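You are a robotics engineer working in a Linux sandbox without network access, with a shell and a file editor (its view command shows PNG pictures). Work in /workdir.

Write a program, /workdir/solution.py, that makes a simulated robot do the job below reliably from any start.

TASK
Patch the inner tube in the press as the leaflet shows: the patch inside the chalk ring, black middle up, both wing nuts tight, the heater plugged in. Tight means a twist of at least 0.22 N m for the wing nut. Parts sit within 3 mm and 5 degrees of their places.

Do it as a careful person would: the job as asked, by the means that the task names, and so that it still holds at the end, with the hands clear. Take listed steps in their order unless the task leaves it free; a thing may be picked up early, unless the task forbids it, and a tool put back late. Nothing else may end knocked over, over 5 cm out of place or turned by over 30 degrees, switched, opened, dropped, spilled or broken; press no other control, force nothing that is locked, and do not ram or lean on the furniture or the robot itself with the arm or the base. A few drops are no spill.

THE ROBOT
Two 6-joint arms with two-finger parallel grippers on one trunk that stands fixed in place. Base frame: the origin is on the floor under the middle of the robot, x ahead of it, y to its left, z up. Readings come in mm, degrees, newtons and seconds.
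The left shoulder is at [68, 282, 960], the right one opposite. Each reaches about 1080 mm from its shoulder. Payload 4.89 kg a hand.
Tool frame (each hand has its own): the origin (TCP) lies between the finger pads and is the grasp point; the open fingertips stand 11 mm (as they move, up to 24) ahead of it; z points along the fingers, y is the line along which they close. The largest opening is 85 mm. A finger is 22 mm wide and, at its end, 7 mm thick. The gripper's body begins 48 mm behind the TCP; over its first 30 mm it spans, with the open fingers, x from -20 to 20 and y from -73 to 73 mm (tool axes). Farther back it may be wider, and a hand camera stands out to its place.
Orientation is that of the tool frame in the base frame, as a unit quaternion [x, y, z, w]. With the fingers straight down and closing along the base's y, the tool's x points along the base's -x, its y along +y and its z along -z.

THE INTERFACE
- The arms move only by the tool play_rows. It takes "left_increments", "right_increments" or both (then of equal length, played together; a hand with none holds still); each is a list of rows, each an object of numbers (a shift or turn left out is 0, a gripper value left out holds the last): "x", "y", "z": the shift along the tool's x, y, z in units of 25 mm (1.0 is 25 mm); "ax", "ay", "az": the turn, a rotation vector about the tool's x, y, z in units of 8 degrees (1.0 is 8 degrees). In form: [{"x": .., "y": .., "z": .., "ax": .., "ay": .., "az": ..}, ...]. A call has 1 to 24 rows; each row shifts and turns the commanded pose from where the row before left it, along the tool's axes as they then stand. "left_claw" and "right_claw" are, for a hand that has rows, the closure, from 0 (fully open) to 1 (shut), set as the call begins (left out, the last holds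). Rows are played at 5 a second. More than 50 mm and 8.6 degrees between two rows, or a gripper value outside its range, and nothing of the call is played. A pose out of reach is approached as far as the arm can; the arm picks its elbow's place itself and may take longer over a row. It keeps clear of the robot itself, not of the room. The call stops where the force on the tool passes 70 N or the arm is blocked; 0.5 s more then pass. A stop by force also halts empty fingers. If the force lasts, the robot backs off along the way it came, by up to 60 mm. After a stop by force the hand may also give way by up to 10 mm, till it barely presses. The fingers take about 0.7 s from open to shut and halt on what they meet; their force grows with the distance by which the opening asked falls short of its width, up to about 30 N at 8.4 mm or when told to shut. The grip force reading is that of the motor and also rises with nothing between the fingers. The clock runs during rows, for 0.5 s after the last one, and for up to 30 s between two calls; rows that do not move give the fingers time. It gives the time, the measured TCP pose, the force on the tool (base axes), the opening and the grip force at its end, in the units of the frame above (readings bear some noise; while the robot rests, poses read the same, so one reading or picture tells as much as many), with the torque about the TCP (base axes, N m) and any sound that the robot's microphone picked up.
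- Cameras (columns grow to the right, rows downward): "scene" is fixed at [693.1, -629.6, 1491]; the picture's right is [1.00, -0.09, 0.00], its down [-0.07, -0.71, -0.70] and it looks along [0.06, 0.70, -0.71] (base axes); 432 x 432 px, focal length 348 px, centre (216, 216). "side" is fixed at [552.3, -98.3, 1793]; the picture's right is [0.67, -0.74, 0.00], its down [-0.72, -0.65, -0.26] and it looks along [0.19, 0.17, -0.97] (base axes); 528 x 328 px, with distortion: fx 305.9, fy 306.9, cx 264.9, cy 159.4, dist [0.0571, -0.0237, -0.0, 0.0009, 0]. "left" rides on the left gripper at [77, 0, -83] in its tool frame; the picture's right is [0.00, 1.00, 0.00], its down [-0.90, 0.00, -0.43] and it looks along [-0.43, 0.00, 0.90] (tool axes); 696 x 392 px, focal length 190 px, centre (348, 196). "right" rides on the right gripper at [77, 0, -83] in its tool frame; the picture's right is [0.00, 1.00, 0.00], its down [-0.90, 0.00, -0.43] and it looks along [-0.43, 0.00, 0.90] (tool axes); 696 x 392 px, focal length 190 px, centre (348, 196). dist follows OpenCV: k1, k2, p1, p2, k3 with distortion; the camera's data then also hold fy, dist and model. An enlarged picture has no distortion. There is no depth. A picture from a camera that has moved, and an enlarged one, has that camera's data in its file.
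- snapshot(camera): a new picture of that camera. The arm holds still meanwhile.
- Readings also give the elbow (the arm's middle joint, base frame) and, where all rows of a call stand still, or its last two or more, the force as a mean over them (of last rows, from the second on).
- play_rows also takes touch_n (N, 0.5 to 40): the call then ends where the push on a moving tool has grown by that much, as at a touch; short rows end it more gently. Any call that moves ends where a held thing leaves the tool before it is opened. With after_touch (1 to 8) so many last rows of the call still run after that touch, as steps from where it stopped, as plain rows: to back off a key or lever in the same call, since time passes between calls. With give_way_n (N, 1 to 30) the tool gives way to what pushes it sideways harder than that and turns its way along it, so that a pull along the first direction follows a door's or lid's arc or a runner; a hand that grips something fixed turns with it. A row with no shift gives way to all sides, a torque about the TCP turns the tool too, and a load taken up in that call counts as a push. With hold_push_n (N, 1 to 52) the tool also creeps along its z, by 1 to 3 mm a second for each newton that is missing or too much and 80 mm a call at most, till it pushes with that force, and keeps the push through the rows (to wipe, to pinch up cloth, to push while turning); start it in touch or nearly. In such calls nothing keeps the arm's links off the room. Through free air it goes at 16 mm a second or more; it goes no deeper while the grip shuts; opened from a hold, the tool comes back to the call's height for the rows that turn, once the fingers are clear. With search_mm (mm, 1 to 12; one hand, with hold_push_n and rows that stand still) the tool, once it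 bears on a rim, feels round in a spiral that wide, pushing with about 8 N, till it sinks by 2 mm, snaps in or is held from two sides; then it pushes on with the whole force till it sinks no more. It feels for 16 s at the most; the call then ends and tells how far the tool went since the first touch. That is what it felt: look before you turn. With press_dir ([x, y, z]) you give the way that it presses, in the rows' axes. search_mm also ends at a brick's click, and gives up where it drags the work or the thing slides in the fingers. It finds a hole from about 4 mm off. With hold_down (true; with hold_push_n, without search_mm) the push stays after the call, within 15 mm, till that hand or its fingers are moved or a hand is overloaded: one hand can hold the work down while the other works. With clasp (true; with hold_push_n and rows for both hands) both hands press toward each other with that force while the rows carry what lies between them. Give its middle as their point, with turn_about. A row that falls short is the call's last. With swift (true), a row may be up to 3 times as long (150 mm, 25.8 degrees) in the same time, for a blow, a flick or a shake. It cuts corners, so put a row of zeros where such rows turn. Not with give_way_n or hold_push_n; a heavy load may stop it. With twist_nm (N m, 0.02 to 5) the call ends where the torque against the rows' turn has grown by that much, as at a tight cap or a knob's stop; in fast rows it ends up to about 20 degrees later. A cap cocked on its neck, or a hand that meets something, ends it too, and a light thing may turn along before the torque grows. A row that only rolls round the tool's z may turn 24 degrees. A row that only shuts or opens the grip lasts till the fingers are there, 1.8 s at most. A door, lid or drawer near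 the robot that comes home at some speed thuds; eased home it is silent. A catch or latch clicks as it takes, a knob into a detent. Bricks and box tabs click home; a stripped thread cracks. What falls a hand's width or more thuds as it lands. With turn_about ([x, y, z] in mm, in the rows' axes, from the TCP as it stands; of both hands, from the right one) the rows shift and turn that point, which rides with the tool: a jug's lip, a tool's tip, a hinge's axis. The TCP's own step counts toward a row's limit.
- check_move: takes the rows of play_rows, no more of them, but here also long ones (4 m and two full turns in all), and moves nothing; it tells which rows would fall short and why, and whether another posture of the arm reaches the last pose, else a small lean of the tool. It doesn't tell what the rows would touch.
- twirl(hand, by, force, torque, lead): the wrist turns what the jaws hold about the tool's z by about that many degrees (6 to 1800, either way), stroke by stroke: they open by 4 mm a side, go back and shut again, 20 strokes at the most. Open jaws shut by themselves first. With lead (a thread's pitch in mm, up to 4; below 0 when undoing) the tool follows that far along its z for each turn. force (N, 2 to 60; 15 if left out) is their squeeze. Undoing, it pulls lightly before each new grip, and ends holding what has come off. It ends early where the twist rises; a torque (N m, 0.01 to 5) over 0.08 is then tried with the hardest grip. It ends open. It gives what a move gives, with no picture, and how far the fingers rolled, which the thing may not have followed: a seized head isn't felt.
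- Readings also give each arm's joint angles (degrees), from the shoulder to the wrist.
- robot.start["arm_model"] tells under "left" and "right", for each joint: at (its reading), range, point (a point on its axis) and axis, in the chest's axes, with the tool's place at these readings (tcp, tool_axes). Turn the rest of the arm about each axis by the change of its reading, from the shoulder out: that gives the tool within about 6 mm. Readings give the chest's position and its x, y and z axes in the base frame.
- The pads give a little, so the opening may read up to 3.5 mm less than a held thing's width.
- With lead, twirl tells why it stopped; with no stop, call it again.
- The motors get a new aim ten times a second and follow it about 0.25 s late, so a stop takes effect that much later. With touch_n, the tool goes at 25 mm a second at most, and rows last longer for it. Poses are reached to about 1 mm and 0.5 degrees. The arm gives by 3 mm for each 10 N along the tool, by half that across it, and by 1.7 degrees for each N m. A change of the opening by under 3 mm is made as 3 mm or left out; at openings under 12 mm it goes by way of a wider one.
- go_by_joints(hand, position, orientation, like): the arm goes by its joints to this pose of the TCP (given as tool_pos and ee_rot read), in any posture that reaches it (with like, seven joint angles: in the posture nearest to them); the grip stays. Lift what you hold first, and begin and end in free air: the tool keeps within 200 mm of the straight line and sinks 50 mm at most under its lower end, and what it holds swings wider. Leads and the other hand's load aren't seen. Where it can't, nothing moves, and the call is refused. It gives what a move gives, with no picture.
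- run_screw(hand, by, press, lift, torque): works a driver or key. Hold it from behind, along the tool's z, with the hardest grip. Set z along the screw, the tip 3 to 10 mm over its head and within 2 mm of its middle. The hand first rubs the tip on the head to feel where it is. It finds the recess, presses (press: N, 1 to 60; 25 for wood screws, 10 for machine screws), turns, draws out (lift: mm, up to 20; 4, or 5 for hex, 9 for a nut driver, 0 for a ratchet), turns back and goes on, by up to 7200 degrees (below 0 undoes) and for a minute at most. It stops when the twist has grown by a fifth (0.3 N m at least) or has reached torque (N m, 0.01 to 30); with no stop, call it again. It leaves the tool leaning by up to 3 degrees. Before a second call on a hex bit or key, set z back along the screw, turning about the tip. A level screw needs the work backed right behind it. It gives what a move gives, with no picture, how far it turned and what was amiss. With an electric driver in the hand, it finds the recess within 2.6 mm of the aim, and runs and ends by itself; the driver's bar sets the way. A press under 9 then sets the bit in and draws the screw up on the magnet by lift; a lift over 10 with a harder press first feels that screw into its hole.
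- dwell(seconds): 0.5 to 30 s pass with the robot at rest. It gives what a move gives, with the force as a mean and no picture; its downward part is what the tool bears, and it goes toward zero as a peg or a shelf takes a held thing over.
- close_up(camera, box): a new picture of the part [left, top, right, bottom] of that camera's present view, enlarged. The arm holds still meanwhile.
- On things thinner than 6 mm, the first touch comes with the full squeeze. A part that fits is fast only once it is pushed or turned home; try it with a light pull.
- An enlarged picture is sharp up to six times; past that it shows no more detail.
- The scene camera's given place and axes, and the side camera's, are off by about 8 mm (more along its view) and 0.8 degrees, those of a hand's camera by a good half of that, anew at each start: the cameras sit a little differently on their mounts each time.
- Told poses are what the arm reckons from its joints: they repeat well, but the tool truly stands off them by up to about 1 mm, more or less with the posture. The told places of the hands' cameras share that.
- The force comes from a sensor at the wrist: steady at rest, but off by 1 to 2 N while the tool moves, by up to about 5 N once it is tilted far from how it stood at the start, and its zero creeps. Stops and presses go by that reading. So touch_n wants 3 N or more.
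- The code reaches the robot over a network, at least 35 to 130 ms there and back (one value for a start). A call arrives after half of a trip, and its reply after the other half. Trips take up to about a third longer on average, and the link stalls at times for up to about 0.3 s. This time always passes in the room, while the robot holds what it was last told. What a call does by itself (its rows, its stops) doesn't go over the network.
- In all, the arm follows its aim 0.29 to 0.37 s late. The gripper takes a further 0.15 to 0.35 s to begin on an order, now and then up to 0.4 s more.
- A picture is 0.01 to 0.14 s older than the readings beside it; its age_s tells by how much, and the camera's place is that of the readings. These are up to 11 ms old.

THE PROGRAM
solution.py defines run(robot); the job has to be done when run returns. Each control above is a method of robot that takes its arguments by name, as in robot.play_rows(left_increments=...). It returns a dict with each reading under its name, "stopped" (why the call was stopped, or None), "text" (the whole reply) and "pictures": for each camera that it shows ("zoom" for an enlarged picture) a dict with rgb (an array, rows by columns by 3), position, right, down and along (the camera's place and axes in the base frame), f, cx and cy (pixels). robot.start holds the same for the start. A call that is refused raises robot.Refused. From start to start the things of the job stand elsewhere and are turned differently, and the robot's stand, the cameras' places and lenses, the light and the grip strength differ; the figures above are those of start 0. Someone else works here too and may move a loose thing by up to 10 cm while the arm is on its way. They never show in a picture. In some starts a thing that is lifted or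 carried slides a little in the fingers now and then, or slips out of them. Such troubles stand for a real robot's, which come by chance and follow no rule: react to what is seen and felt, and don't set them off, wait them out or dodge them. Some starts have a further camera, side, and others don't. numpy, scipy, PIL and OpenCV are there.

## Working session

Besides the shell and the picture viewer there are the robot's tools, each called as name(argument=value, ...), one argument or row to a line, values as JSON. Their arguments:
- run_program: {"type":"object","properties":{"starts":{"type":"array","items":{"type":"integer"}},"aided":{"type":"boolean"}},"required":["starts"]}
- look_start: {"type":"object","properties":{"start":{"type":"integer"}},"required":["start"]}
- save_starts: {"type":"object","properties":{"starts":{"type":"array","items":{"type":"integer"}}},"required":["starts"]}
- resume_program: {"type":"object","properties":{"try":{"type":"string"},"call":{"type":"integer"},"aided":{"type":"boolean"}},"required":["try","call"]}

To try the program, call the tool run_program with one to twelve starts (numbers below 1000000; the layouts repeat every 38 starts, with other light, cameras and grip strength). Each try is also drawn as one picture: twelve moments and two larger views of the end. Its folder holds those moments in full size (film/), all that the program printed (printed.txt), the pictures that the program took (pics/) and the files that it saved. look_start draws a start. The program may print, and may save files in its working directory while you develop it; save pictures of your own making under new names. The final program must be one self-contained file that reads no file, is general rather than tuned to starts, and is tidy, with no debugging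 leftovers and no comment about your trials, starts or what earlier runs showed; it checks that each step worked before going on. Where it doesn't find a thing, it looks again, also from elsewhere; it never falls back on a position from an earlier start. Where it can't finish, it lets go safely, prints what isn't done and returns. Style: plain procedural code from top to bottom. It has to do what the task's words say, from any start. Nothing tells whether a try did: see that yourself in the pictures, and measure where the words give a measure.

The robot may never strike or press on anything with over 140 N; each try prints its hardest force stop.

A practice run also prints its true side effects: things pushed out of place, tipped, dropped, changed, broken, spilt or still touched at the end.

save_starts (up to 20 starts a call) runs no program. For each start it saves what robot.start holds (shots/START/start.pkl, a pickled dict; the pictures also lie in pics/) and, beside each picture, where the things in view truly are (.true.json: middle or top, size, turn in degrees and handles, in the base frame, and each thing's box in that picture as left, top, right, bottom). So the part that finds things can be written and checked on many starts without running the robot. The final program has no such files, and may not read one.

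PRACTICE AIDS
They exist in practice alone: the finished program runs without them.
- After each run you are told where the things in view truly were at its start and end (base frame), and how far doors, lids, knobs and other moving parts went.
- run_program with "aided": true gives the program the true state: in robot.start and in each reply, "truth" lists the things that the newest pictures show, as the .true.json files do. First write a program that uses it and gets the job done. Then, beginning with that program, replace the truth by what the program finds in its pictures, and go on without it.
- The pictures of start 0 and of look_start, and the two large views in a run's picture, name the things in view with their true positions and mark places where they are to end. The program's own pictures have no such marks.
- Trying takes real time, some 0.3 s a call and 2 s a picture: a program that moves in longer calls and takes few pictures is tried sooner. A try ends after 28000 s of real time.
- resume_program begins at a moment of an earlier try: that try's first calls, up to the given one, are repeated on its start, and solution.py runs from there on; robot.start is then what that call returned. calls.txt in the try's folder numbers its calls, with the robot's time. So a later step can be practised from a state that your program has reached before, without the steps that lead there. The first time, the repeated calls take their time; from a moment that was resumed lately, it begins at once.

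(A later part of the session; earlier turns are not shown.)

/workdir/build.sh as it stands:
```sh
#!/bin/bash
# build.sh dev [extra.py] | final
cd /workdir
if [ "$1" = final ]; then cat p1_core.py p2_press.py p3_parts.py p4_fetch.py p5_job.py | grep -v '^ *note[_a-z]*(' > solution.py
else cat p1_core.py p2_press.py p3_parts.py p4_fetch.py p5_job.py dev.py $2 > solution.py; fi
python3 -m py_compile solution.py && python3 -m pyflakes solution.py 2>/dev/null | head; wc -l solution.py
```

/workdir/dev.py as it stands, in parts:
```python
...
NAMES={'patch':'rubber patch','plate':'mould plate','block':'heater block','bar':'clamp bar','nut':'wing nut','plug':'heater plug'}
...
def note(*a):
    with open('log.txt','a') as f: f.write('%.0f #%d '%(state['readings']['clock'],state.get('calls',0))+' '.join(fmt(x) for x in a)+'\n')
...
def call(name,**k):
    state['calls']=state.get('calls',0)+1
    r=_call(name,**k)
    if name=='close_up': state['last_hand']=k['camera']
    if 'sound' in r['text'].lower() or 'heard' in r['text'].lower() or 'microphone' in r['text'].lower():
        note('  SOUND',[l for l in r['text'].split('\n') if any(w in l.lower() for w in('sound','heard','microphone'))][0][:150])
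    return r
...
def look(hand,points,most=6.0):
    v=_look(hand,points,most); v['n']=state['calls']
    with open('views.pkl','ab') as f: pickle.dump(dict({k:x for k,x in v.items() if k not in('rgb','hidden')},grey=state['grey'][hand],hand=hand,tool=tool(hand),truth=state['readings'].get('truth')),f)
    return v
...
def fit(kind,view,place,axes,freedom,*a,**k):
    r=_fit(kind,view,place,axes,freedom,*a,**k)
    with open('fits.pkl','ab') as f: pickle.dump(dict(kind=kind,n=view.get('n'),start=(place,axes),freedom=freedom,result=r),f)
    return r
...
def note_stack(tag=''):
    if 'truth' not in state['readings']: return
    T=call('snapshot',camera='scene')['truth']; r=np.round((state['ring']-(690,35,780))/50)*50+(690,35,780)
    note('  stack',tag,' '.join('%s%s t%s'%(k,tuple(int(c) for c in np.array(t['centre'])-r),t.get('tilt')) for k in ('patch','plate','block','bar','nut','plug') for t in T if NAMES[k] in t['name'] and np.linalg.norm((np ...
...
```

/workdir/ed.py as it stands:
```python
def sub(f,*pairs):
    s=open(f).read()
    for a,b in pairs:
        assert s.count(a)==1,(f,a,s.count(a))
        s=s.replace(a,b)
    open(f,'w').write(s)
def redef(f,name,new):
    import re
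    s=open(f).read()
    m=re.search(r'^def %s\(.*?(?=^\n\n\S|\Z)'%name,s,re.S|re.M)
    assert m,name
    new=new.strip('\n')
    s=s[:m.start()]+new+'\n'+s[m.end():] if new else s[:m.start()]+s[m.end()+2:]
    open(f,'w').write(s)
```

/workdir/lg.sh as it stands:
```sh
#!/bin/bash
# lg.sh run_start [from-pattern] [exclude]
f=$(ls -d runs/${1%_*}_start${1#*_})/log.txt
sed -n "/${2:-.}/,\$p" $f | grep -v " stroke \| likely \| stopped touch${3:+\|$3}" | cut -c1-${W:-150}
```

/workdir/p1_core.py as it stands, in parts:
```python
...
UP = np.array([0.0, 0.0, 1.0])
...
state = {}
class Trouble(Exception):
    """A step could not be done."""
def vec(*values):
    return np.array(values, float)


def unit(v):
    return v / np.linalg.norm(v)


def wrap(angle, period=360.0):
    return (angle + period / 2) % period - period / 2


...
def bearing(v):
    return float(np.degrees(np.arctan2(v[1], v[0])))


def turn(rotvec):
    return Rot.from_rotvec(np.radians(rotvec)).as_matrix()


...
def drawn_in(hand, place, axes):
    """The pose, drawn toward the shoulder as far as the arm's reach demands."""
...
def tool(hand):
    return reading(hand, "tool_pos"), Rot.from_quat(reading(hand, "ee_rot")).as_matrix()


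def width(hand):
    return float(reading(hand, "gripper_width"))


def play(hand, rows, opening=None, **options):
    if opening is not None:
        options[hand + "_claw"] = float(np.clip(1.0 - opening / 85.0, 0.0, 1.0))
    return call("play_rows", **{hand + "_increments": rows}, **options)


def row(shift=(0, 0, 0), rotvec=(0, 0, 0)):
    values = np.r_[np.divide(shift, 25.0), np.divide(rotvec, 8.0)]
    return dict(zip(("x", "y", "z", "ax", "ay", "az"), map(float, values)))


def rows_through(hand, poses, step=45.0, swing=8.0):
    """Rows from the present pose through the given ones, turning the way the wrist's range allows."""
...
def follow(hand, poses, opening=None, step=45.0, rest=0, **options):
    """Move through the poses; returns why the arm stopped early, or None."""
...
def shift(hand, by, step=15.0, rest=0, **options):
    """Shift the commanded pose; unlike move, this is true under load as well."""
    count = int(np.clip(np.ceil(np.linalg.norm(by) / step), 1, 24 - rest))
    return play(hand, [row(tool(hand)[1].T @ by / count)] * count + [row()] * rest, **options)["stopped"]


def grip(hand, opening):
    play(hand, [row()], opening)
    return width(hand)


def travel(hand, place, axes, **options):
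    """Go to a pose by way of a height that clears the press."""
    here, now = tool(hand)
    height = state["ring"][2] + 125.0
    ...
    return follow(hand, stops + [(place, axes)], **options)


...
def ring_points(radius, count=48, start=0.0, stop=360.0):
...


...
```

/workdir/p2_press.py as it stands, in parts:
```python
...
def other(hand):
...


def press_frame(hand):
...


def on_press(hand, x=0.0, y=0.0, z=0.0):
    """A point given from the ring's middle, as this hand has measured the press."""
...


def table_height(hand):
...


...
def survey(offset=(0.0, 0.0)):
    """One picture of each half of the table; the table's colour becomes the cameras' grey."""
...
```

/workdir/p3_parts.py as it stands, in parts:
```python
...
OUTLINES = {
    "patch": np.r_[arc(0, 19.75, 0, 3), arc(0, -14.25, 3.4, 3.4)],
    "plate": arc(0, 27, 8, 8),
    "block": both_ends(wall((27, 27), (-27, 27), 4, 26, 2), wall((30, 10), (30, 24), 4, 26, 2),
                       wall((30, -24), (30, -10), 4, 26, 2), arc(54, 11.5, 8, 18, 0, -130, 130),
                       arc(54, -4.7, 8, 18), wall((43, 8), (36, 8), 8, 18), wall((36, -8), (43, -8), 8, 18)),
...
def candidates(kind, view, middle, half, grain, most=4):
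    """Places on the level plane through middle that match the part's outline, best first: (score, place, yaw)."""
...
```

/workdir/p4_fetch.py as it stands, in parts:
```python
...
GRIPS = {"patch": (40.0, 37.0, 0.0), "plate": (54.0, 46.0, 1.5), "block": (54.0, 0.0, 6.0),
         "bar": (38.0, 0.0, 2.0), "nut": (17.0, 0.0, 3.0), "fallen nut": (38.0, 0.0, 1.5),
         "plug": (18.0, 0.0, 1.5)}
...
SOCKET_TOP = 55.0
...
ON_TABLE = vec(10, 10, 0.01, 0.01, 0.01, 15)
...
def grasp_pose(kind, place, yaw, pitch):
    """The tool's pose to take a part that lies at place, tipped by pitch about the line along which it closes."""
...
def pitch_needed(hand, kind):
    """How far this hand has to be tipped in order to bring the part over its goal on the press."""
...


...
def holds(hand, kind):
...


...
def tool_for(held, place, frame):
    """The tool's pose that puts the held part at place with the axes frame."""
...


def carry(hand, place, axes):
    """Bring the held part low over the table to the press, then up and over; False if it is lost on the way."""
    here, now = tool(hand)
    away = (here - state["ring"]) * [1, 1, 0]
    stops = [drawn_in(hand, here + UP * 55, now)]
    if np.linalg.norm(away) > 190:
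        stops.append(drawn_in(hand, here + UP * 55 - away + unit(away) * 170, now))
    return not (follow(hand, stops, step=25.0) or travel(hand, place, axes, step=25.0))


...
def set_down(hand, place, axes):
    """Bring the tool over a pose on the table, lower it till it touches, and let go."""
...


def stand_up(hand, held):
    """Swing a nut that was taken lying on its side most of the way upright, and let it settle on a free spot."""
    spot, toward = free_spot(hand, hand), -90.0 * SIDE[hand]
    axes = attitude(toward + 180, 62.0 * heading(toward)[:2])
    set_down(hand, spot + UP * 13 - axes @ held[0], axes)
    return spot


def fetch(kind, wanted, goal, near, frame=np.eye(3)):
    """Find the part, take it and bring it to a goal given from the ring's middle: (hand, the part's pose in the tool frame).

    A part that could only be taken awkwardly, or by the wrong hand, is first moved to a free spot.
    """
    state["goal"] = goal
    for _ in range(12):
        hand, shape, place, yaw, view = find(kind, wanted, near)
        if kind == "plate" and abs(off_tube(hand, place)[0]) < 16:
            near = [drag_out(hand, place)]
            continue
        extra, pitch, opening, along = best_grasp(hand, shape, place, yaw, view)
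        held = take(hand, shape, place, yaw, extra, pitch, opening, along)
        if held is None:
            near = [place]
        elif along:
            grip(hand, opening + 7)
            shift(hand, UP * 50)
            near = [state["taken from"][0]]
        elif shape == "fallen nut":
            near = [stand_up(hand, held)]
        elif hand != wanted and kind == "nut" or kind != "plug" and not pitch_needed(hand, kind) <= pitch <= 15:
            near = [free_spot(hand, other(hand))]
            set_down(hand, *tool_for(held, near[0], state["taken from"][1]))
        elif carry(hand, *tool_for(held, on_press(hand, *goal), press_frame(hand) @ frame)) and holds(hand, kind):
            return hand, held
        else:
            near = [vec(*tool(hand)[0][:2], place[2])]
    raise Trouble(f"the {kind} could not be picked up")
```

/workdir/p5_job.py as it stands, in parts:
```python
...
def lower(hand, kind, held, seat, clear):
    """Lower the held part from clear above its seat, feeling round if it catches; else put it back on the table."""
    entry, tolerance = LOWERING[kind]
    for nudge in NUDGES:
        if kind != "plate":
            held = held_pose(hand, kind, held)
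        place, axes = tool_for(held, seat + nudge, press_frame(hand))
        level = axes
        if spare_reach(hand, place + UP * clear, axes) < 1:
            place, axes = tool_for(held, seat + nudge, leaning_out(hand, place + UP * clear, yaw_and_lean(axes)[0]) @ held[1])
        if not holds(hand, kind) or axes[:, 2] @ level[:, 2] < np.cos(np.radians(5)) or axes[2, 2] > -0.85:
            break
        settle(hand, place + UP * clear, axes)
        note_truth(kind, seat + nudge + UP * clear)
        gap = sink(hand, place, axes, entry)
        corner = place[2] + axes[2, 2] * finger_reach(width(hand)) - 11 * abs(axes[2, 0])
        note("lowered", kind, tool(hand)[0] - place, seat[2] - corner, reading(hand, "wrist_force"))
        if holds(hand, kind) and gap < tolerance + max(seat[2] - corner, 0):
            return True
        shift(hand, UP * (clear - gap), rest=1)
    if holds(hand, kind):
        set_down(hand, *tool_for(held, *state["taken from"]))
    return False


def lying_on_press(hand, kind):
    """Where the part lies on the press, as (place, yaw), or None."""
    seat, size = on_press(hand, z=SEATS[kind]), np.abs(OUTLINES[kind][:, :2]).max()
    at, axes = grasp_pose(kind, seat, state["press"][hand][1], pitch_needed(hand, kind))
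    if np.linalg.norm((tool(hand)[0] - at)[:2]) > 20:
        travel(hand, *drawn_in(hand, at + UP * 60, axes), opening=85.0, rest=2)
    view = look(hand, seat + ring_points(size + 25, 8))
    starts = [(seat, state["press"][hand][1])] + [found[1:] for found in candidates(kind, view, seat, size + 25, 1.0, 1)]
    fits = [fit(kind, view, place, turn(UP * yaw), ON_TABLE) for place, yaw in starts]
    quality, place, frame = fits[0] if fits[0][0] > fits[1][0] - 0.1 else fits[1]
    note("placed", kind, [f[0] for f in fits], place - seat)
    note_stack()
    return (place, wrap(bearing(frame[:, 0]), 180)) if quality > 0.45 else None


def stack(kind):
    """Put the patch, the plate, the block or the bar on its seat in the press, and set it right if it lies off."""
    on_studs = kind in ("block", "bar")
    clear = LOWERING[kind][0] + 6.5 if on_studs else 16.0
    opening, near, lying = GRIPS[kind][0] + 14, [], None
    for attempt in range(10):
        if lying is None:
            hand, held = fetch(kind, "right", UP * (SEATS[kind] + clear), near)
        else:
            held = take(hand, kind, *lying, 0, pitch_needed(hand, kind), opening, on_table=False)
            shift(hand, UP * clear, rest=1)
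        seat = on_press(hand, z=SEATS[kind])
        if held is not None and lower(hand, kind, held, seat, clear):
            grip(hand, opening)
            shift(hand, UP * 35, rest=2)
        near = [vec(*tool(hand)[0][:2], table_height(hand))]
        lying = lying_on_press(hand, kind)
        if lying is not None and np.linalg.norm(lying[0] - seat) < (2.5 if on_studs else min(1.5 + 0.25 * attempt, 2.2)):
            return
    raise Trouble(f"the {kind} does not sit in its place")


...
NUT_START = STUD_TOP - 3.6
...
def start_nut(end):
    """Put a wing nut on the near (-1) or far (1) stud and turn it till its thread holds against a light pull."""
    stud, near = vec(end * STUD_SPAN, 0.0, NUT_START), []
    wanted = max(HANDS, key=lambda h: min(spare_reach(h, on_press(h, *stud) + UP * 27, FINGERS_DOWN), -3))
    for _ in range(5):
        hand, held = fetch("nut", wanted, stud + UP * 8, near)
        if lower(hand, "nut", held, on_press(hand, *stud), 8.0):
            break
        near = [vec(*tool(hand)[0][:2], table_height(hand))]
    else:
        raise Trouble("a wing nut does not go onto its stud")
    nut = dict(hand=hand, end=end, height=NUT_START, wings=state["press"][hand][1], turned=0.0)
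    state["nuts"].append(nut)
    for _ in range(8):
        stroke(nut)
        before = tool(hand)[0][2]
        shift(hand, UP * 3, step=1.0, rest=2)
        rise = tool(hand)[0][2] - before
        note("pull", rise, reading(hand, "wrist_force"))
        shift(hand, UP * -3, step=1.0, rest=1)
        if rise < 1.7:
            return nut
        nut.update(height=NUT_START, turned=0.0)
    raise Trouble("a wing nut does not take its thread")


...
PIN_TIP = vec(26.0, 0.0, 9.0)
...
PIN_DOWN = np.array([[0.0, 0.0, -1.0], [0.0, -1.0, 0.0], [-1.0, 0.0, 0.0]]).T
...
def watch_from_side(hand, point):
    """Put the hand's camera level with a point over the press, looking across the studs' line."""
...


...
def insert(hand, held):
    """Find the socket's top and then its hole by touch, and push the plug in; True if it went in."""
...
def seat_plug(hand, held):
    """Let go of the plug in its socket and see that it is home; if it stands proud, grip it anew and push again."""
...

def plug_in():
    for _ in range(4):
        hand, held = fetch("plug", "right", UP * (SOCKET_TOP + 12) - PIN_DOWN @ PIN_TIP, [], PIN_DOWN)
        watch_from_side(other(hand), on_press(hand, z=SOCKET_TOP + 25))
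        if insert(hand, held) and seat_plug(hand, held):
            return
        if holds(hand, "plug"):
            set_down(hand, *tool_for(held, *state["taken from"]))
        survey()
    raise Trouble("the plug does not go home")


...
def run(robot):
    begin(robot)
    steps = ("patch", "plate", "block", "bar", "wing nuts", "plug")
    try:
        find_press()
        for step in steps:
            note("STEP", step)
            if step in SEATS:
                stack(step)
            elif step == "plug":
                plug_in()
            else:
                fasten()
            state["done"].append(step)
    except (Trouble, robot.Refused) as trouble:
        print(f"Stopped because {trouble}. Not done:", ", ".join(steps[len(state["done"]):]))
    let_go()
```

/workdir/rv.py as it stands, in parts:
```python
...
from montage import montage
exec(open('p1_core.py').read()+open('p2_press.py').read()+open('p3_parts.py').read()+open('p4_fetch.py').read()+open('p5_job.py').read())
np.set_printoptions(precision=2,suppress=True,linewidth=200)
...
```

```bash
cd /workdir && python3 - <<'E'
from ed import *
sub('p1_core.py',("    return v / np.linalg.norm(v)\n","    return v / max(np.linalg.norm(v), 1e-9)\n"))
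E
cat rv.py; grep -n "close_up" runs/035_start4/calls.txt | sed -n '1,60p' | awk '{print $1}' | tr '\n' ' '; W=120 ./lg.sh 035_4 "STEP wing" | head -40
```

```text
"""offline access to a run's views and fits"""
import glob,pickle,json,sys,os
import numpy as np,cv2
from PIL import Image
from montage import montage
exec(open('p1_core.py').read()+open('p2_press.py').read()+open('p3_parts.py').read()+open('p4_fetch.py').read()+open('p5_job.py').read())
np.set_printoptions(precision=2,suppress=True,linewidth=200)
def note(*a): pass
def many(f):
    out=[]
    if not os.path.exists(f): return out
    with open(f,'rb') as h:
        while True:
            try: out.append(pickle.load(h))
            except EOFError: return out
class Run:
    def __init__(s,tag):
        s.d=glob.glob('runs/'+tag.replace('_','_start') if '_start' not in tag else 'runs/'+tag)[0]
        s.meta=many(s.d+'/views.pkl'); s.fits=many(s.d+'/fits.pkl'); s.files=sorted(glob.glob(s.d+'/pics/*zoom.png'),key=lambda f:int(os.path.basename(f).split('_')[0]))
        s.idx={m['n']:k for k,m in enumerate(s.meta)}
    def raw(s,n): return np.array(Image.open(s.files[s.idx[n]]).convert('RGB'))
    def view(s,n):
        m=s.meta[s.idx[n]]; return dict(m,rgb=(s.raw(n)/m["grey"]).astype(np.float32),hidden=np.zeros(s.raw(n).shape[:2],np.float32))
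    def overlay(s,n,kind=None,pose=None,size=300):
        v=s.view(n); im=s.raw(n)
        if pose is None:
            F=[f for f in s.fits if f['n']==n]
            if not F: return cv2.resize(im,(size*696//392,size))[:,size*152//392:][:,:size].copy()
            f=max(F,key=lambda f:f['result'][0]); kind=f['kind']; pose=f['result'][1:]
        p,A=pose; px=project(v,p+silhouette(OUTLINES[kind],(v['place']-p)@A)[0]@A.T)
        mid=(px.max(0)+px.min(0))/2; h=max((px.max(0)-px.min(0)).max()/2*1.25,60); sc=size/2/h
        im=cv2.warpAffine(im,np.array([[sc,0,size/2-(mid[0]-.5)*sc],[0,sc,size/2-(mid[1]-.5)*sc]]),(size,size))
        for a in (px-mid)*sc+size/2: cv2.circle(im,tuple(int(c*16) for c in a),14,(0,255,0),-1,shift=4)
        return im
if __name__=='__main__':
    ims=[];lab=[];raw=False
    for a in sys.argv[1:]:
        if a=='raw': raw=True
        elif '_' in a: R=Run(a); t=a
        else: ims.append(R.raw(int(a)) if raw else R.overlay(int(a))); lab.append(t+' '+a)
    montage(ims,'m1.png',min(len(ims),2 if raw else 4),0.8 if raw else 1.0,lab)
2:2 4:4 7:7 9:9 11:11 13:13 15:15 18:18 20:20 22:22 24:24 26:26 29:29 32:32 35:35 37:37 47:47 49:49 51:51 53:53 55:55 57:57 67:67 69:69 78:78 88:88 92:92 94:94 113:113 116:116 118:118 124:124 131:131 135:135 137:137 146:146 156:156 159:159 161:161 170:170 220:220 222:222 228:228 421:421 423:423 433:433 442:442 472:472 248 #157 STEP wing nuts
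254 #159 inspect right ((0.77 nut [505.7 40.4 740.2] 95.62) (0.71 nut [562.3 43.4 740.2] 96.01))
254 #159 grasp nut ((0.78 0 0 31.00 0) (0.93 -15 0 31.00 0) (0.97 180 0 31.00 0))
259 #161 hover nut 0.94 [505.2 40.5 740.2] [-0.47 0.09 0.00] -0.17
266 #166 reached [-0.22 -0.87 -0.01] [-0.00 0.00 0.00] [-0.20 0.00 1.30]
267 #167 gripped nut 16.80 [37.0] [-0.12 -0.87 -0.01] [0.30 0.00 1.10]
273 #170 held nut 0.89 16.80 [0.47 -0.02 -0.11] [0.40 -1.20 0.29]
277 #175   truth nut [-0.00 -0.11 0.67] yaw 0.00 tilt 1
280 #177 lowered nut [-0.05 -0.28 -0.63] -2.89 [0.10 0.30 1.90]
292 #184 pull 0.00 [-1.50 1.50 -2.20]
375 #218   stack  patch(0,1,1) t0 plate(1,0,7) t0 block(0,-1,33) t0 bar(0,0,42) t0 nut(54,0,57) t0
380 #220 inspect right ((0.77 nut [562.2 43.1 740.2] 95.54) (0.28 fallen nut [556.9 42.7 740.2] 4.79))
380 #220 grasp nut ((2.98 225 0 42.43 0) (3.33 225 0 35.43 0) (4.19 30 -15 32.35 0))
384 #222 hover nut 0.85 [561.9 42.5 740.2] [-0.26 -0.61 0.00] 0.06
388 #224 reached [-0.23 -0.24 0.79] [-0.00 0.00 0.00] [0.20 0.20 2.00]
391 #225 gripped nut 16.80 [36.6] [-0.23 -0.24 0.69] [-0.20 0.20 1.80]
396 #228 held nut 0.74 16.80 [0.49 0.18 -0.19] [-0.32 -2.38 3.4]
400 #233   truth nut [-0.01 -0.49 0.67] yaw -179.00 tilt 3
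403 #235 lowered nut [0.21 0.57 -0.78] -3.55 [-0.20 0.20 2.20]
414 #242 pull 0.00 [1.90 3.8 -3.6]
514 #292   stack  patch(0,1,1) t0 plate(1,0,7) t0 block(0,-1,33) t0 bar(0,0,42) t0 nut(-54,0,57) t0 nut(54,0,57) t0
529 #304 tighten -1 2100.36 20.00 0.01 16.80 [0.10 0.60 1.10] (4 4 3 2)
552 #321 tighten 1 2100.07 45.00 0.01 16.80 [-0.20 -0.20 1.30] (2 4 2 2 3 3 2 1 2)
574 #336 tighten -1 2120.36 45.00 0.02 16.80 [-0.20 -0.20 2.00] (4 3 3 2 3 3 2 2 2)
600 #352 tighten 1 2145.07 41.00 0.02 16.80 [0.50 -0.20 1.90] (3 2 2 3 4 2 10 9 6)
638 #380 tighten -1 2165.36 37.00 0.00 16.80 [-0.70 -1.20 1.20] (6 11 16 14 13 13 13 14 !33 23 !32 21 !37 28 !44 29 !41 
666 #399 tighten 1 2186.07 29.00 0.02 16.80 [-0.40 -0.20 1.60] (13 15 13 14 14 9 19 !38 26 !51 28 !53 35)
688 #416 tighten -1 2202.36 18.50 0.00 16.80 [1.60 2.60 2.60] (16 15 14 14 29 !51 34)
691 #419   stack  patch(0,1,1) t0 plate(1,0,7) t0 block(0,-1,33) t0 bar(0,0,42) t0 nut(-54,0,57) t0 nut(54,0,57) t0
691 #419 STEP plug
697 #421 inspect right ((0.81 plug [777.3 -108.2 740.2] 85.96) (0.51 plug [772.6 -102.8 740.2] 176.68))
697 #421 grasp plug ((9.38 204 -45 39.18 0) (9.99 180 -45 25.00 0) (10.00 196 -45 37.22 0))
702 #423 hover plug 1.00 [777.2 -108.4 740.2] [-0.07 -0.18 0.00] -0.18
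709 #428 reached [-0.10 0.43 0.45] [0.00 0.00 -0.00] [-2.80 -1.90 2.50]
711 #429 gripped plug 18.00 [36.6] [0.10 0.13 0.95] [-2.10 -2.60 4.6]
721 #433 side (0.83 0.84 0.69 0.18 0.25) [1.54 0.02 -0.59] [0.00 -0.42 -0.00]
725 #438   truth plug [-1.01 -0.30 -1.23] yaw 0.00 tilt 1
728 #440 touched (0 7.50) [0.80 7.5 0.18]
730 #442 side (0.84 0.85 0.83 0.18 0.18) [-0.16 -0.01 0.19] [-0.01 -0.48 -0.02]
734 #447   truth plug [-1.01 0.20 -1.23] yaw 0.00 tilt 1
```

```bash
cd /workdir && python3 rv.py raw 035_4 13 159 220 421
```

```text
(no output)
```

View /workdir/m1.png

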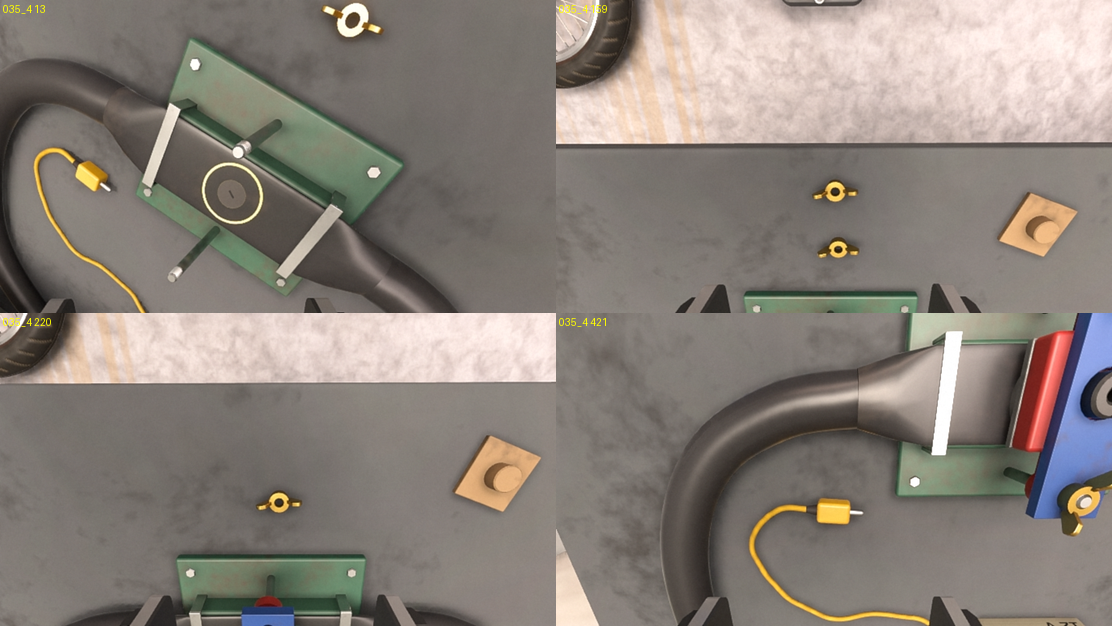

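```bash
cd /workdir && python3 - <<'E'
from ed import *
sub('p4_fetch.py',
('''    A part that could only be taken awkwardly, or by the wrong hand, is first moved to a free spot.
''','''    A part that could only be taken awkwardly, or by the wrong hand, is first moved to a free spot.
    The pose is None if the part slips out on the way.
'''),
('''        elif carry(hand, *tool_for(held, on_press(hand, *goal), press_frame(hand) @ frame)) and holds(hand, kind):
            return hand, held
        else:
            near = [vec(*tool(hand)[0][:2], place[2])]
''','''        else:
            carry(hand, *tool_for(held, on_press(hand, *goal), press_frame(hand) @ frame))
            return hand, held if holds(hand, kind) else None
'''),
('''up and over; False if it is lost on the way."""''','''up and over."""'''),
('''    return not (follow(hand, stops, step=25.0) or travel(hand, place, axes, step=25.0))
''','''    if not follow(hand, stops, step=25.0):
        travel(hand, place, axes, step=25.0)


def below(hand):
    return vec(*tool(hand)[0][:2], table_height(hand))
'''))
E
grep -n "held thing left" -m3 -r runs/035_start17/calls.txt runs/035_start35/calls.txt | cut -c1-400; grep -n "^6[6-9]" runs/035_start17/calls.txt | cut -c1-200
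```

```text
66:66 105.3 s play_rows
67:67 108.8 s play_rows
68:68 113.0 s play_rows
69:69 116.8 s play_rows
```

```bash
cd /workdir && python3 - <<'E'
from ed import *
sub('p4_fetch.py',
('''            carry(hand, *tool_for(held, on_press(hand, *goal), press_frame(hand) @ frame))
            return hand, held if holds(hand, kind) else None
''','''            stopped = carry(hand, *tool_for(held, on_press(hand, *goal), press_frame(hand) @ frame))
            if not (stopped and holds(hand, kind)):
                return hand, held if holds(hand, kind) else None
            near = [put_back(hand, held)]
'''),
('''up and over."""''','''up and over; returns why it stopped early, or None."""'''),
('''    if not follow(hand, stops, step=25.0):
        travel(hand, place, axes, step=25.0)
''','''    return follow(hand, stops, step=25.0) or travel(hand, place, axes, step=25.0)
'''),
('''def stand_up(hand, held):''','''def put_back(hand, held):
    set_down(hand, *tool_for(held, *state["taken from"]))
    return state["taken from"][0]


def stand_up(hand, held):'''))
redef('p5_job.py','lying_on_press','''
def lying_on_press(hand, kind, seat):
    """Let go, and see where the part lies at its seat's level on the press: (place, yaw), or None."""
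    size, straight = np.abs(OUTLINES[kind][:, :2]).max(), state["press"][hand][1]
    at, axes = grasp_pose(kind, seat, straight, pitch_needed(hand, kind))
    grip(hand, GRIPS[kind][0] + 14)
    shift(hand, UP * 35, rest=2)
    if np.linalg.norm((tool(hand)[0] - at)[:2]) > 20:
        travel(hand, *drawn_in(hand, at + UP * 60, axes), opening=85.0, rest=2)
    view = look(hand, seat + ring_points(size + 45, 8))
    starts = [(seat, straight)] + [found[1:] for found in candidates(kind, view, seat, size + 45, 1.0, 1)]
    fits = [fit(kind, view, place, turn(UP * yaw), ON_TABLE) for place, yaw in starts]
    quality, place, frame = fits[0] if fits[0][0] > fits[1][0] - 0.1 else fits[1]
    note("placed", kind, [f[0] for f in fits], place - seat)
    note_stack()
    return (place, wrap(bearing(frame[:, 0]), 180)) if quality > 0.45 else None
''')
sub('p5_job.py',
('''        set_down(hand, *tool_for(held, *state["taken from"]))
    return False
''','''        put_back(hand, held)
    return False
'''),
('''        if held is not None and lower(hand, kind, held, seat, clear):
            grip(hand, opening)
            shift(hand, UP * 35, rest=2)
        near = [vec(*tool(hand)[0][:2], table_height(hand))]
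        lying = lying_on_press(hand, kind)
''','''        if held is not None:
            lower(hand, kind, held, seat, clear)
        near, lying = [below(hand)], lying_on_press(hand, kind, seat)
'''),
('''        if lower(hand, "nut", held, on_press(hand, *stud), 8.0):
            break
        near = [vec(*tool(hand)[0][:2], table_height(hand))]
    else:
        raise Trouble("a wing nut does not go onto its stud")
    nut = dict(hand=hand, end=end, height=NUT_START, wings=state["press"][hand][1], turned=0.0)
''','''        seat = on_press(hand, *stud)
        if held is not None and lower(hand, "nut", held, seat, 8.0):
            lying = seat, state["press"][hand][1]
            break
        near, lying = [below(hand)], lying_on_press(hand, "nut", seat)
        if lying is not None and np.linalg.norm(lying[0] - seat) < 3:
            break
    else:
        raise Trouble("a wing nut does not go onto its stud")
    nut = dict(hand=hand, end=end, height=NUT_START, wings=lying[1], turned=0.0)
'''),
('''def plug_in():
    for _ in range(4):
        hand, held = fetch("plug", "right", UP * (SOCKET_TOP + 12) - PIN_DOWN @ PIN_TIP, [], PIN_DOWN)
        watch_from_side(other(hand), on_press(hand, z=SOCKET_TOP + 25))
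        if insert(hand, held) and seat_plug(hand, held):
            return
        if holds(hand, "plug"):
            set_down(hand, *tool_for(held, *state["taken from"]))
        survey()
''','''def plug_in():
    for _ in range(5):
        hand, held = fetch("plug", "right", UP * (SOCKET_TOP + 12) - PIN_DOWN @ PIN_TIP, [], PIN_DOWN)
        if held is not None:
            watch_from_side(other(hand), on_press(hand, z=SOCKET_TOP + 25))
            if insert(hand, held) and seat_plug(hand, held):
                return
        if holds(hand, "plug"):
            put_back(hand, held)
        survey()
'''),
('''    except (Trouble, robot.Refused) as trouble:
''','''    except Exception as trouble:
        note_crash()
'''))
open('dev.py','a').write('''
def note_crash():
    note(traceback.format_exc()[-900:])
def note_where(kind):
    if 'truth' not in state['readings']: return
    r=np.round((state['ring']-(690,35,780))/50)*50+(690,35,780)
    T=call('snapshot',camera='scene')['truth']+call('snapshot',camera=state.get('last_hand','right'))['truth']
    note('  where',kind,sorted({(tuple(int(round(c)) for c in np.array(t['centre'])-r),t.get('tilt')) for t in T if NAMES[kind] in t['name']}))
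''')
open('x_drop.py','w').write('''
import random
random.seed(os.urandom(8))
DROP=dict(patch=0.6,plate=0.6,block=0.0,bar=0.0,nut=0.5,plug=0.7)
dropped=set()
_fetch=fetch
def fetch(kind,*a,**k):
    state['kind']=kind
    return _fetch(kind,*a,**k)
_carry=carry
def carry(hand,place,axes):
    kind=state['kind']; key=(kind,len(state['nuts']))
    if key in dropped: return _carry(hand,place,axes)
    dropped.add(key)
    if random.random()>DROP[kind]: return _carry(hand,place,axes)
    global travel
    _travel=travel
    def fake(hand,place,axes,**o):
        here,now=tool(hand); height=state["ring"][2]+125.0
        stops=[drawn_in(hand,vec(p[0],p[1],height),a) for p,a in ((here,now),(place,axes)) if p[2]<height-1]
        rows=rows_through(hand,stops+[(place,axes)],25.0)
        k=random.randint(max(1,len(rows)-9),len(rows))
        for f in range(0,k,24): play(hand,rows[f:min(f+24,k)])
        w=width(hand); play(hand,[row()]*5,w+14)
        note('DROP',kind,tool(hand)[0]-state['ring']); grip(hand,GRIPS[kind][1]); note_where(kind)
        return 'left the tool'
    travel=fake
    try: return _carry(hand,place,axes)
    finally: travel=_travel
''')
E
./build.sh dev && sed -n '/^def start_nut/,/^def run_down/p' p5_job.py
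```

```text
1413 solution.py
def start_nut(end):
    """Put a wing nut on the near (-1) or far (1) stud and turn it till its thread holds against a light pull."""
    stud, near = vec(end * STUD_SPAN, 0.0, NUT_START), []
    wanted = max(HANDS, key=lambda h: min(spare_reach(h, on_press(h, *stud) + UP * 27, FINGERS_DOWN), -3))
    for _ in range(5):
        hand, held = fetch("nut", wanted, stud + UP * 8, near)
        seat = on_press(hand, *stud)
        if held is not None and lower(hand, "nut", held, seat, 8.0):
            lying = seat, state["press"][hand][1]
            break
        near, lying = [below(hand)], lying_on_press(hand, "nut", seat)
        if lying is not None and np.linalg.norm(lying[0] - seat) < 3:
            break
    else:
        raise Trouble("a wing nut does not go onto its stud")
    nut = dict(hand=hand, end=end, height=NUT_START, wings=lying[1], turned=0.0)
    state["nuts"].append(nut)
    for _ in range(8):
        stroke(nut)
        before = tool(hand)[0][2]
        shift(hand, UP * 3, step=1.0, rest=2)
        rise = tool(hand)[0][2] - before
        note("pull", rise, reading(hand, "wrist_force"))
        shift(hand, UP * -3, step=1.0, rest=1)
        if rise < 1.7:
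            return nut
        nut.update(height=NUT_START, turned=0.0)
    raise Trouble("a wing nut does not take its thread")


def run_down(nut):
```

run_program(
  starts=[2,5,6,7,8,9,11,13,14,15,19,23],
  aided=true,
)

```text
start 2: the program ran to its end; ended at 732 s after 438 calls; force stops 0; side effects: none; picture: runs/036_start2/film.png
truly, at the start (base frame, mm): rubber patch middle [694.0, 38.0, 761.0], turned -85.0 degrees; round mould plate middle [623.0, 113.0, 744.0], turned -77.0 degrees; heater block middle [754.0, 178.0, 762.0], turned 77.0 degrees; clamp bar middle [699.0, -301.0, 745.0], turned 98.0 degrees; wing nut middle [684.0, -218.0, 750.0], turned -62.0 degrees; wing nut middle [757.0, -407.0, 750.0], turned -103.0 degrees; heater plug middle [946.0, -260.0, 749.0], turned 93.0 degrees; patch rest middle [694.0, 38.0, 750.0], turned -85.0 degrees; blue lead middle [679.0, 361.0, 743.0]
truly, at the end (base frame, mm): rubber patch middle [791.0, -165.0, 781.0], turned -113.0 degrees; round mould plate middle [790.0, -165.0, 787.0], turned -116.0 degrees; heater block middle [791.0, -165.0, 813.0], turned 90.0 degrees; clamp bar middle [791.0, -165.0, 822.0], turned 90.0 degrees; wing nut middle [736.0, -165.0, 837.0], turned 162.0 degrees; wing nut middle [844.0, -165.0, 837.0], turned 160.0 degrees; heater plug middle [791.0, -165.0, 849.0], turned 0.0 degrees; orange lead middle [679.0, 459.0, 743.0]; blue lead middle [679.0, 361.0, 743.0]; orange plug middle [776.0, 436.0, 746.0], turned -90.0 degrees; orange plug middle [776.0, 482.0, 746.0], turned -90.0 degrees

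start 5: the program ran to its end; ended at 705 s after 449 calls; force stops 0; side effects: none; picture: runs/036_start5/film.png
truly, at the start (base frame, mm): rubber patch middle [605.0, -70.0, 761.0], turned -121.0 degrees; round mould plate middle [637.0, -12.0, 744.0], turned -83.0 degrees; heater block middle [673.0, 134.0, 762.0], turned -120.0 degrees; clamp bar middle [643.0, -425.0, 745.0], turned 42.0 degrees; wing nut middle [589.0, -143.0, 750.0], turned 162.0 degrees; wing nut middle [543.0, -236.0, 750.0], turned 112.0 degrees; heater plug middle [891.0, -308.0, 749.0], turned 93.0 degrees; heater lead middle [960.0, -303.0, 744.0]; patch rest middle [605.0, -70.0, 750.0], turned -121.0 degrees; blue lead middle [629.0, 361.0, 743.0]; blue plug middle [726.0, 338.0, 746.0], turned -90.0 degrees; punctured inner tube middle [953.0, -165.0, 760.0]; leaflet middle [1098.0, -215.0, 1033.0], turned -89.0 degrees
truly, at the end (base frame, mm): rubber patch middle [740.0, -164.0, 781.0], turned -141.0 degrees; round mould plate middle [740.0, -165.0, 787.0], turned -110.0 degrees; heater block middle [740.0, -165.0, 813.0], turned -90.0 degrees; clamp bar middle [740.0, -165.0, 822.0], turned 90.0 degrees; wing nut middle [686.0, -165.0, 837.0], turned 172.0 degrees; wing nut middle [794.0, -165.0, 837.0], turned 154.0 degrees; heater plug middle [739.0, -165.0, 848.0], turned -1.0 degrees; orange lead middle [629.0, 459.0, 743.0]; blue lead middle [629.0, 361.0, 743.0]; orange plug middle [726.0, 436.0, 746.0], turned -90.0 degrees; orange plug middle [726.0, 482.0, 746.0], turned -90.0 degrees; blue plug middle [726.0, 384.0, 746.0], turned -90.0 degrees; purple plug middle [726.0, 534.0, 746.0], turned -90.0 degrees; blue plug middle [726.0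, 338.0, 746.0], turned -90.0 degrees

start 6: the program ran to its end; ended at 729 s after 458 calls; force stops 0; side effects: none; picture: runs/036_start6/film.png
truly, at the start (base frame, mm): rubber patch middle [668.0, 50.0, 761.0], turned -97.0 degrees; round mould plate middle [707.0, 195.0, 744.0], turned 11.0 degrees; heater block middle [700.0, 332.0, 762.0], turned -145.0 degrees; clamp bar middle [735.0, -357.0, 745.0], turned -76.0 degrees; wing nut middle [663.0, -89.0, 750.0], turned -24.0 degrees; wing nut middle [756.0, -195.0, 750.0], turned 76.0 degrees; heater plug middle [995.0, -151.0, 749.0], turned 83.0 degrees; blue lead middle [729.0, 461.0, 743.0]; blue plug middle [826.0, 438.0, 746.0], turned -90.0 degrees; blue plug middle [826.0, 484.0, 746.0], turned -90.0 degrees
truly, at the end (base frame, mm): rubber patch middle [841.0, -65.0, 781.0], turned -132.0 degrees; round mould plate middle [840.0, -65.0, 787.0], turned -29.0 degrees; heater block middle [840.0, -66.0, 813.0], turned -90.0 degrees; clamp bar middle [841.0, -65.0, 822.0], turned -90.0 degrees; wing nut middle [894.0, -65.0, 837.0], turned -23.0 degrees; wing nut middle [786.0, -65.0, 837.0], turned -18.0 degrees; heater plug middle [840.0, -66.0, 848.0], turned -1.0 degrees; blue lead middle [729.0, 461.0, 743.0]; orange lead middle [729.0, 559.0, 743.0]

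start 7: the program ran to its end; ended at 699 s after 436 calls; force stops 0; side effects: none; picture: runs/036_start7/film.png
truly, at the start (base frame, mm): rubber patch middle [704.0, 69.0, 761.0], turned -75.0 degrees; round mould plate middle [747.0, 160.0, 744.0], turned -103.0 degrees; heater block middle [720.0, 286.0, 762.0], turned 92.0 degrees; clamp bar middle [641.0, -329.0, 745.0], turned 165.0 degrees; wing nut middle [738.0, -227.0, 750.0], turned 5.0 degrees; wing nut middle [636.0, 21.0, 750.0], turned 66.0 degrees; heater plug middle [918.0, -200.0, 749.0], turned 94.0 degrees; patch rest middle [704.0, 69.0, 750.0], turned -75.0 degrees
truly, at the end (base frame, mm): rubber patch middle [790.0, -65.0, 781.0], turned -103.0 degrees; round mould plate middle [790.0, -65.0, 787.0], turned -117.0 degrees; heater block middle [790.0, -66.0, 813.0], turned 90.0 degrees; clamp bar middle [791.0, -65.0, 822.0], turned 90.0 degrees; wing nut middle [736.0, -65.0, 837.0], turned -5.0 degrees; wing nut middle [844.0, -65.0, 837.0], turned -27.0 degrees; heater plug middle [790.0, -66.0, 849.0], turned 0.0 degrees; blue lead middle [679.0, 461.0, 743.0]; orange lead middle [679.0, 559.0, 743.0]; blue plug middle [776.0, 438.0, 746.0], turned -90.0 degrees; blue plug middle [776.0, 484.0, 746.0], turned -90.0 degrees

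start 8: the program ran to its end; ended at 269 s after 160 calls; force stops 0; side effects: none; picture: runs/036_start8/film.png
truly, at the start (base frame, mm): rubber patch middle [744.0, 82.0, 761.0], turned -102.0 degrees; round mould plate middle [724.0, -36.0, 744.0], turned 0.0 degrees; heater block middle [704.0, 225.0, 762.0], turned 29.0 degrees; clamp bar middle [777.0, -325.0, 745.0], turned 96.0 degrees; wing nut middle [915.0, -243.0, 750.0], turned -136.0 degrees; wing nut middle [772.0, -386.0, 750.0], turned -45.0 degrees; heater plug middle [989.0, -215.0, 749.0], turned 82.0 degrees; patch rest middle [744.0, 82.0, 750.0], turned -102.0 degrees
truly, at the end (base frame, mm): rubber patch middle [840.0, -65.0, 781.0], turned -134.0 degrees; round mould plate middle [840.0, -65.0, 787.0], turned -27.0 degrees; heater block middle [704.0, 225.0, 762.0], turned 29.0 degrees; clamp bar middle [777.0, -325.0, 745.0], turned 96.0 degrees; wing nut middle [915.0, -243.0, 750.0], turned -136.0 degrees; wing nut middle [772.0, -386.0, 750.0], turned -45.0 degrees; heater plug middle [989.0, -215.0, 749.0], turned 82.0 degrees; blue lead middle [729.0, 461.0, 743.0]; orange lead middle [729.0, 559.0, 743.0]
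Stopped because the plate was not found. Not done: plate, block, bar, wing nuts, plug

start 9: the program ran to its end; ended at 690 s after 427 calls; force stops 0; side effects: none; picture: runs/036_start9/film.png
truly, at the start (base frame, mm): rubber patch middle [613.0, 39.0, 761.0], turned -117.0 degrees; round mould plate middle [638.0, -78.0, 744.0], turned -4.0 degrees; heater block middle [668.0, 202.0, 762.0], turned 168.0 degrees; clamp bar middle [737.0, -324.0, 745.0], turned 155.0 degrees; wing nut middle [563.0, -114.0, 750.0], turned -161.0 degrees; wing nut middle [625.0, -278.0, 750.0], turned -158.0 degrees; heater plug middle [860.0, -193.0, 749.0], turned 90.0 degrees; patch rest middle [613.0, 39.0, 750.0], turned -117.0 degrees; blue lead middle [629.0, 461.0, 743.0]; blue plug middle [726.0, 438.0, 746.0], turned -90.0 degrees
truly, at the end (base frame, mm): rubber patch middle [740.0, -65.0, 781.0], turned -150.0 degrees; round mould plate middle [741.0, -65.0, 787.0], turned -14.0 degrees; heater block middle [740.0, -65.0, 813.0], turned 90.0 degrees; clamp bar middle [740.0, -65.0, 822.0], turned 90.0 degrees; wing nut middle [686.0, -65.0, 837.0], turned -180.0 degrees; wing nut middle [794.0, -65.0, 837.0], turned 161.0 degrees; heater plug middle [739.0, -65.0, 848.0], turned 0.0 degrees; blue lead middle [629.0, 461.0, 743.0]; orange lead middle [629.0, 559.0, 743.0]; blue plug middle [726.0, 438.0, 746.0], turned -90.0 degrees; blue plug middle [726.0, 484.0, 746.0], turned -90.0 degrees; orange plug middle [726.0, 536.0, 746.0], turned -90.0 degrees; orange plug middle [726.0, 582.0, 746.0], turned -90.0 degrees

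start 11: the program ran to its end; ended at 729 s after 418 calls; force stops 0; side effects: none; picture: runs/036_start11/film.png
truly, at the start (base frame, mm): rubber patch middle [636.0, -28.0, 761.0], turned -125.0 degrees; round mould plate middle [666.0, -165.0, 744.0], turned -105.0 degrees; heater block middle [691.0, 125.0, 762.0], turned 47.0 degrees; clamp bar middle [687.0, -411.0, 745.0], turned -106.0 degrees; wing nut middle [606.0, -295.0, 750.0], turned 124.0 degrees; wing nut middle [731.0, -313.0, 750.0], turned 75.0 degrees; heater plug middle [953.0, -287.0, 749.0], turned 84.0 degrees; patch rest middle [636.0, -28.0, 750.0], turned -125.0 degrees; blue lead middle [679.0, 361.0, 743.0]; blue plug middle [776.0, 338.0, 746.0], turned -90.0 degrees
truly, at the end (base frame, mm): rubber patch middle [791.0, -165.0, 781.0], turned -152.0 degrees; round mould plate middle [791.0, -165.0, 787.0], turned -116.0 degrees; heater block middle [790.0, -165.0, 813.0], turned 90.0 degrees; clamp bar middle [790.0, -165.0, 822.0], turned -90.0 degrees; wing nut middle [844.0, -165.0, 837.0], turned 158.0 degrees; wing nut middle [736.0, -165.0, 837.0], turned 162.0 degrees; heater plug middle [790.0, -165.0, 848.0], turned -1.0 degrees; orange lead middle [679.0, 459.0, 743.0]; blue lead middle [679.0, 361.0, 743.0]; orange plug middle [776.0, 436.0, 746.0], turned -90.0 degrees; orange plug middle [776.0, 482.0, 746.0], turned -90.0 degrees

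start 13: the program ran to its end; ended at 796 s after 471 calls; force stops 0; side effects: none; picture: runs/036_start13/film.png
truly, at the start (base frame, mm): rubber patch middle [709.0, 95.0, 761.0], turned -86.0 degrees; round mould plate middle [706.0, -82.0, 744.0], turned 157.0 degrees; heater block middle [759.0, 266.0, 762.0], turned -137.0 degrees; clamp bar middle [763.0, -337.0, 745.0], turned -61.0 degrees; wing nut middle [698.0, -219.0, 750.0], turned 22.0 degrees; wing nut middle [764.0, -222.0, 750.0], turned 144.0 degrees; heater plug middle [974.0, -171.0, 749.0], turned 83.0 degrees; patch rest middle [709.0, 95.0, 750.0], turned -86.0 degrees; blue lead middle [729.0, 461.0, 743.0]
truly, at the end (base frame, mm): rubber patch middle [841.0, -65.0, 781.0], turned -116.0 degrees; round mould plate middle [840.0, -66.0, 787.0], turned 146.0 degrees; heater block middle [841.0, -65.0, 813.0], turned -90.0 degrees; clamp bar middle [840.0, -65.0, 822.0], turned -90.0 degrees; wing nut middle [894.0, -65.0, 837.0], turned -22.0 degrees; wing nut middle [786.0, -65.0, 837.0], turned 159.0 degrees; heater plug middle [840.0, -65.0, 848.0], turned 0.0 degrees; blue lead middle [729.0, 461.0, 743.0]; orange lead middle [729.0, 559.0, 743.0]

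start 14: the program ran to its end; ended at 756 s after 444 calls; force stops 0; side effects: none; picture: runs/036_start14/film.png
truly, at the start (base frame, mm): rubber patch middle [679.0, 35.0, 761.0], turned -103.0 degrees; round mould plate middle [901.0, 119.0, 744.0], turned -44.0 degrees; heater block middle [819.0, 330.0, 762.0], turned 128.0 degrees; clamp bar middle [864.0, -338.0, 745.0], turned 10.0 degrees; wing nut middle [745.0, -173.0, 750.0], turned 151.0 degrees; wing nut middle [715.0, -86.0, 750.0], turned -111.0 degrees; heater plug middle [958.0, -184.0, 749.0], turned 84.0 degrees; patch rest middle [679.0, 35.0, 750.0], turned -103.0 degrees; blue lead middle [729.0, 461.0, 743.0]
truly, at the end (base frame, mm): rubber patch middle [840.0, -65.0, 781.0], turned -130.0 degrees; round mould plate middle [840.0, -65.0, 787.0], turned -10.0 degrees; heater block middle [840.0, -66.0, 813.0], turned 90.0 degrees; clamp bar middle [840.0, -66.0, 822.0], turned 90.0 degrees; wing nut middle [786.0, -65.0, 837.0], turned 172.0 degrees; wing nut middle [894.0, -65.0, 837.0], turned 154.0 degrees; heater plug middle [840.0, -66.0, 848.0], turned 0.0 degrees; blue lead middle [729.0, 461.0, 743.0]; orange lead middle [729.0, 559.0, 743.0]

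start 15: the program ran to its end; ended at 719 s after 431 calls; force stops 0; side effects: none; picture: runs/036_start15/film.png
truly, at the start (base frame, mm): rubber patch middle [677.0, 23.0, 761.0], turned -68.0 degrees; round mould plate middle [686.0, 110.0, 744.0], turned -91.0 degrees; heater block middle [696.0, 246.0, 762.0], turned -3.0 degrees; clamp bar middle [715.0, -394.0, 745.0], turned -70.0 degrees; wing nut middle [624.0, -145.0, 750.0], turned 112.0 degrees; wing nut middle [641.0, -81.0, 750.0], turned 138.0 degrees; heater plug middle [909.0, -248.0, 749.0], turned 88.0 degrees; patch rest middle [677.0, 23.0, 750.0], turned -68.0 degrees
truly, at the end (base frame, mm): rubber patch middle [790.0, -115.0, 781.0], turned -99.0 degrees; round mould plate middle [790.0, -115.0, 787.0], turned -117.0 degrees; heater block middle [790.0, -115.0, 813.0], turned 90.0 degrees; clamp bar middle [790.0, -115.0, 822.0], turned -90.0 degrees; wing nut middle [736.0, -115.0, 837.0], turned 166.0 degrees; wing nut middle [844.0, -115.0, 837.0], turned 162.0 degrees; heater plug middle [791.0, -115.0, 848.0], turned 0.0 degrees; blue lead middle [679.0, 411.0, 743.0]; orange lead middle [679.0, 509.0, 743.0]; blue plug middle [776.0, 434.0, 746.0], turned -90.0 degrees; orange plug middle [776.0, 486.0, 746.0], turned -90.0 degrees

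start 19: the program ran to its end; ended at 827 s after 525 calls; force stops 0; side effects: none; picture: runs/036_start19/film.png
truly, at the start (base frame, mm): rubber patch middle [696.0, 18.0, 761.0], turned -81.0 degrees; round mould plate middle [630.0, -128.0, 744.0], turned 136.0 degrees; heater block middle [720.0, 168.0, 762.0], turned 110.0 degrees; clamp bar middle [716.0, -457.0, 745.0], turned 84.0 degrees; wing nut middle [703.0, -344.0, 750.0], turned -30.0 degrees; wing nut middle [660.0, -285.0, 750.0], turned -54.0 degrees; heater plug middle [899.0, -240.0, 749.0], turned 96.0 degrees; blue lead middle [679.0, 361.0, 743.0]; blue plug middle [776.0, 338.0, 746.0], turned -90.0 degrees; patch rest middle [696.0, 18.0, 750.0], turned -81.0 degrees; blue plug middle [776.0, 384.0, 746.0], turned -90.0 degrees; orange lead middle [679.0, 459.0, 743.0]; orange plug middle [776.0, 436.0, 746.0], turned -90.0 degrees
truly, at the end (base frame, mm): rubber patch middle [790.0, -165.0, 781.0], turned -110.0 degrees; round mould plate middle [790.0, -165.0, 787.0], turned 123.0 degrees; heater block middle [791.0, -165.0, 813.0], turned 90.0 degrees; clamp bar middle [790.0, -164.0, 822.0], turned 90.0 degrees; wing nut middle [844.0, -165.0, 837.0], turned -56.0 degrees; wing nut middle [736.0, -165.0, 837.0], turned -61.0 degrees; heater plug middle [791.0, -165.0, 849.0], turned 0.0 degrees; orange lead middle [679.0, 459.0, 743.0]; blue lead middle [679.0, 361.0, 743.0]; orange plug middle [776.0, 436.0, 746.0], turned -90.0 degrees; orange plug middle [776.0, 482.0, 746.0], turned -90.0 degrees

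start 23: the program ran to its end; ended at 982 s after 580 calls; force stops 0; side effects: none; picture: runs/036_start23/film.png
truly, at the start (base frame, mm): rubber patch middle [663.0, 135.0, 761.0], turned -94.0 degrees; round mould plate middle [629.0, 0.0, 744.0], turned -140.0 degrees; heater block middle [701.0, 261.0, 762.0], turned 169.0 degrees; clamp bar middle [784.0, -217.0, 745.0], turned 164.0 degrees; wing nut middle [621.0, -141.0, 750.0], turned 29.0 degrees; wing nut middle [651.0, -75.0, 750.0], turned -19.0 degrees; heater plug middle [945.0, -96.0, 749.0], turned 81.0 degrees; patch rest middle [663.0, 135.0, 750.0], turned -94.0 degrees; blue lead middle [679.0, 511.0, 743.0]
truly, at the end (base frame, mm): rubber patch middle [791.0, -15.0, 781.0], turned -128.0 degrees; round mould plate middle [790.0, -16.0, 787.0], turned -168.0 degrees; heater block middle [790.0, -15.0, 813.0], turned 90.0 degrees; clamp bar middle [790.0, -15.0, 822.0], turned 90.0 degrees; wing nut middle [736.0, -15.0, 837.0], turned -36.0 degrees; wing nut middle [844.0, -15.0, 837.0], turned -10.0 degrees; heater plug middle [790.0, -15.0, 848.0], turned 0.0 degrees; blue lead middle [679.0, 511.0, 743.0]; orange lead middle [679.0, 609.0, 743.0]; blue plug middle [776.0, 488.0, 746.0], turned -90.0 degrees
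```

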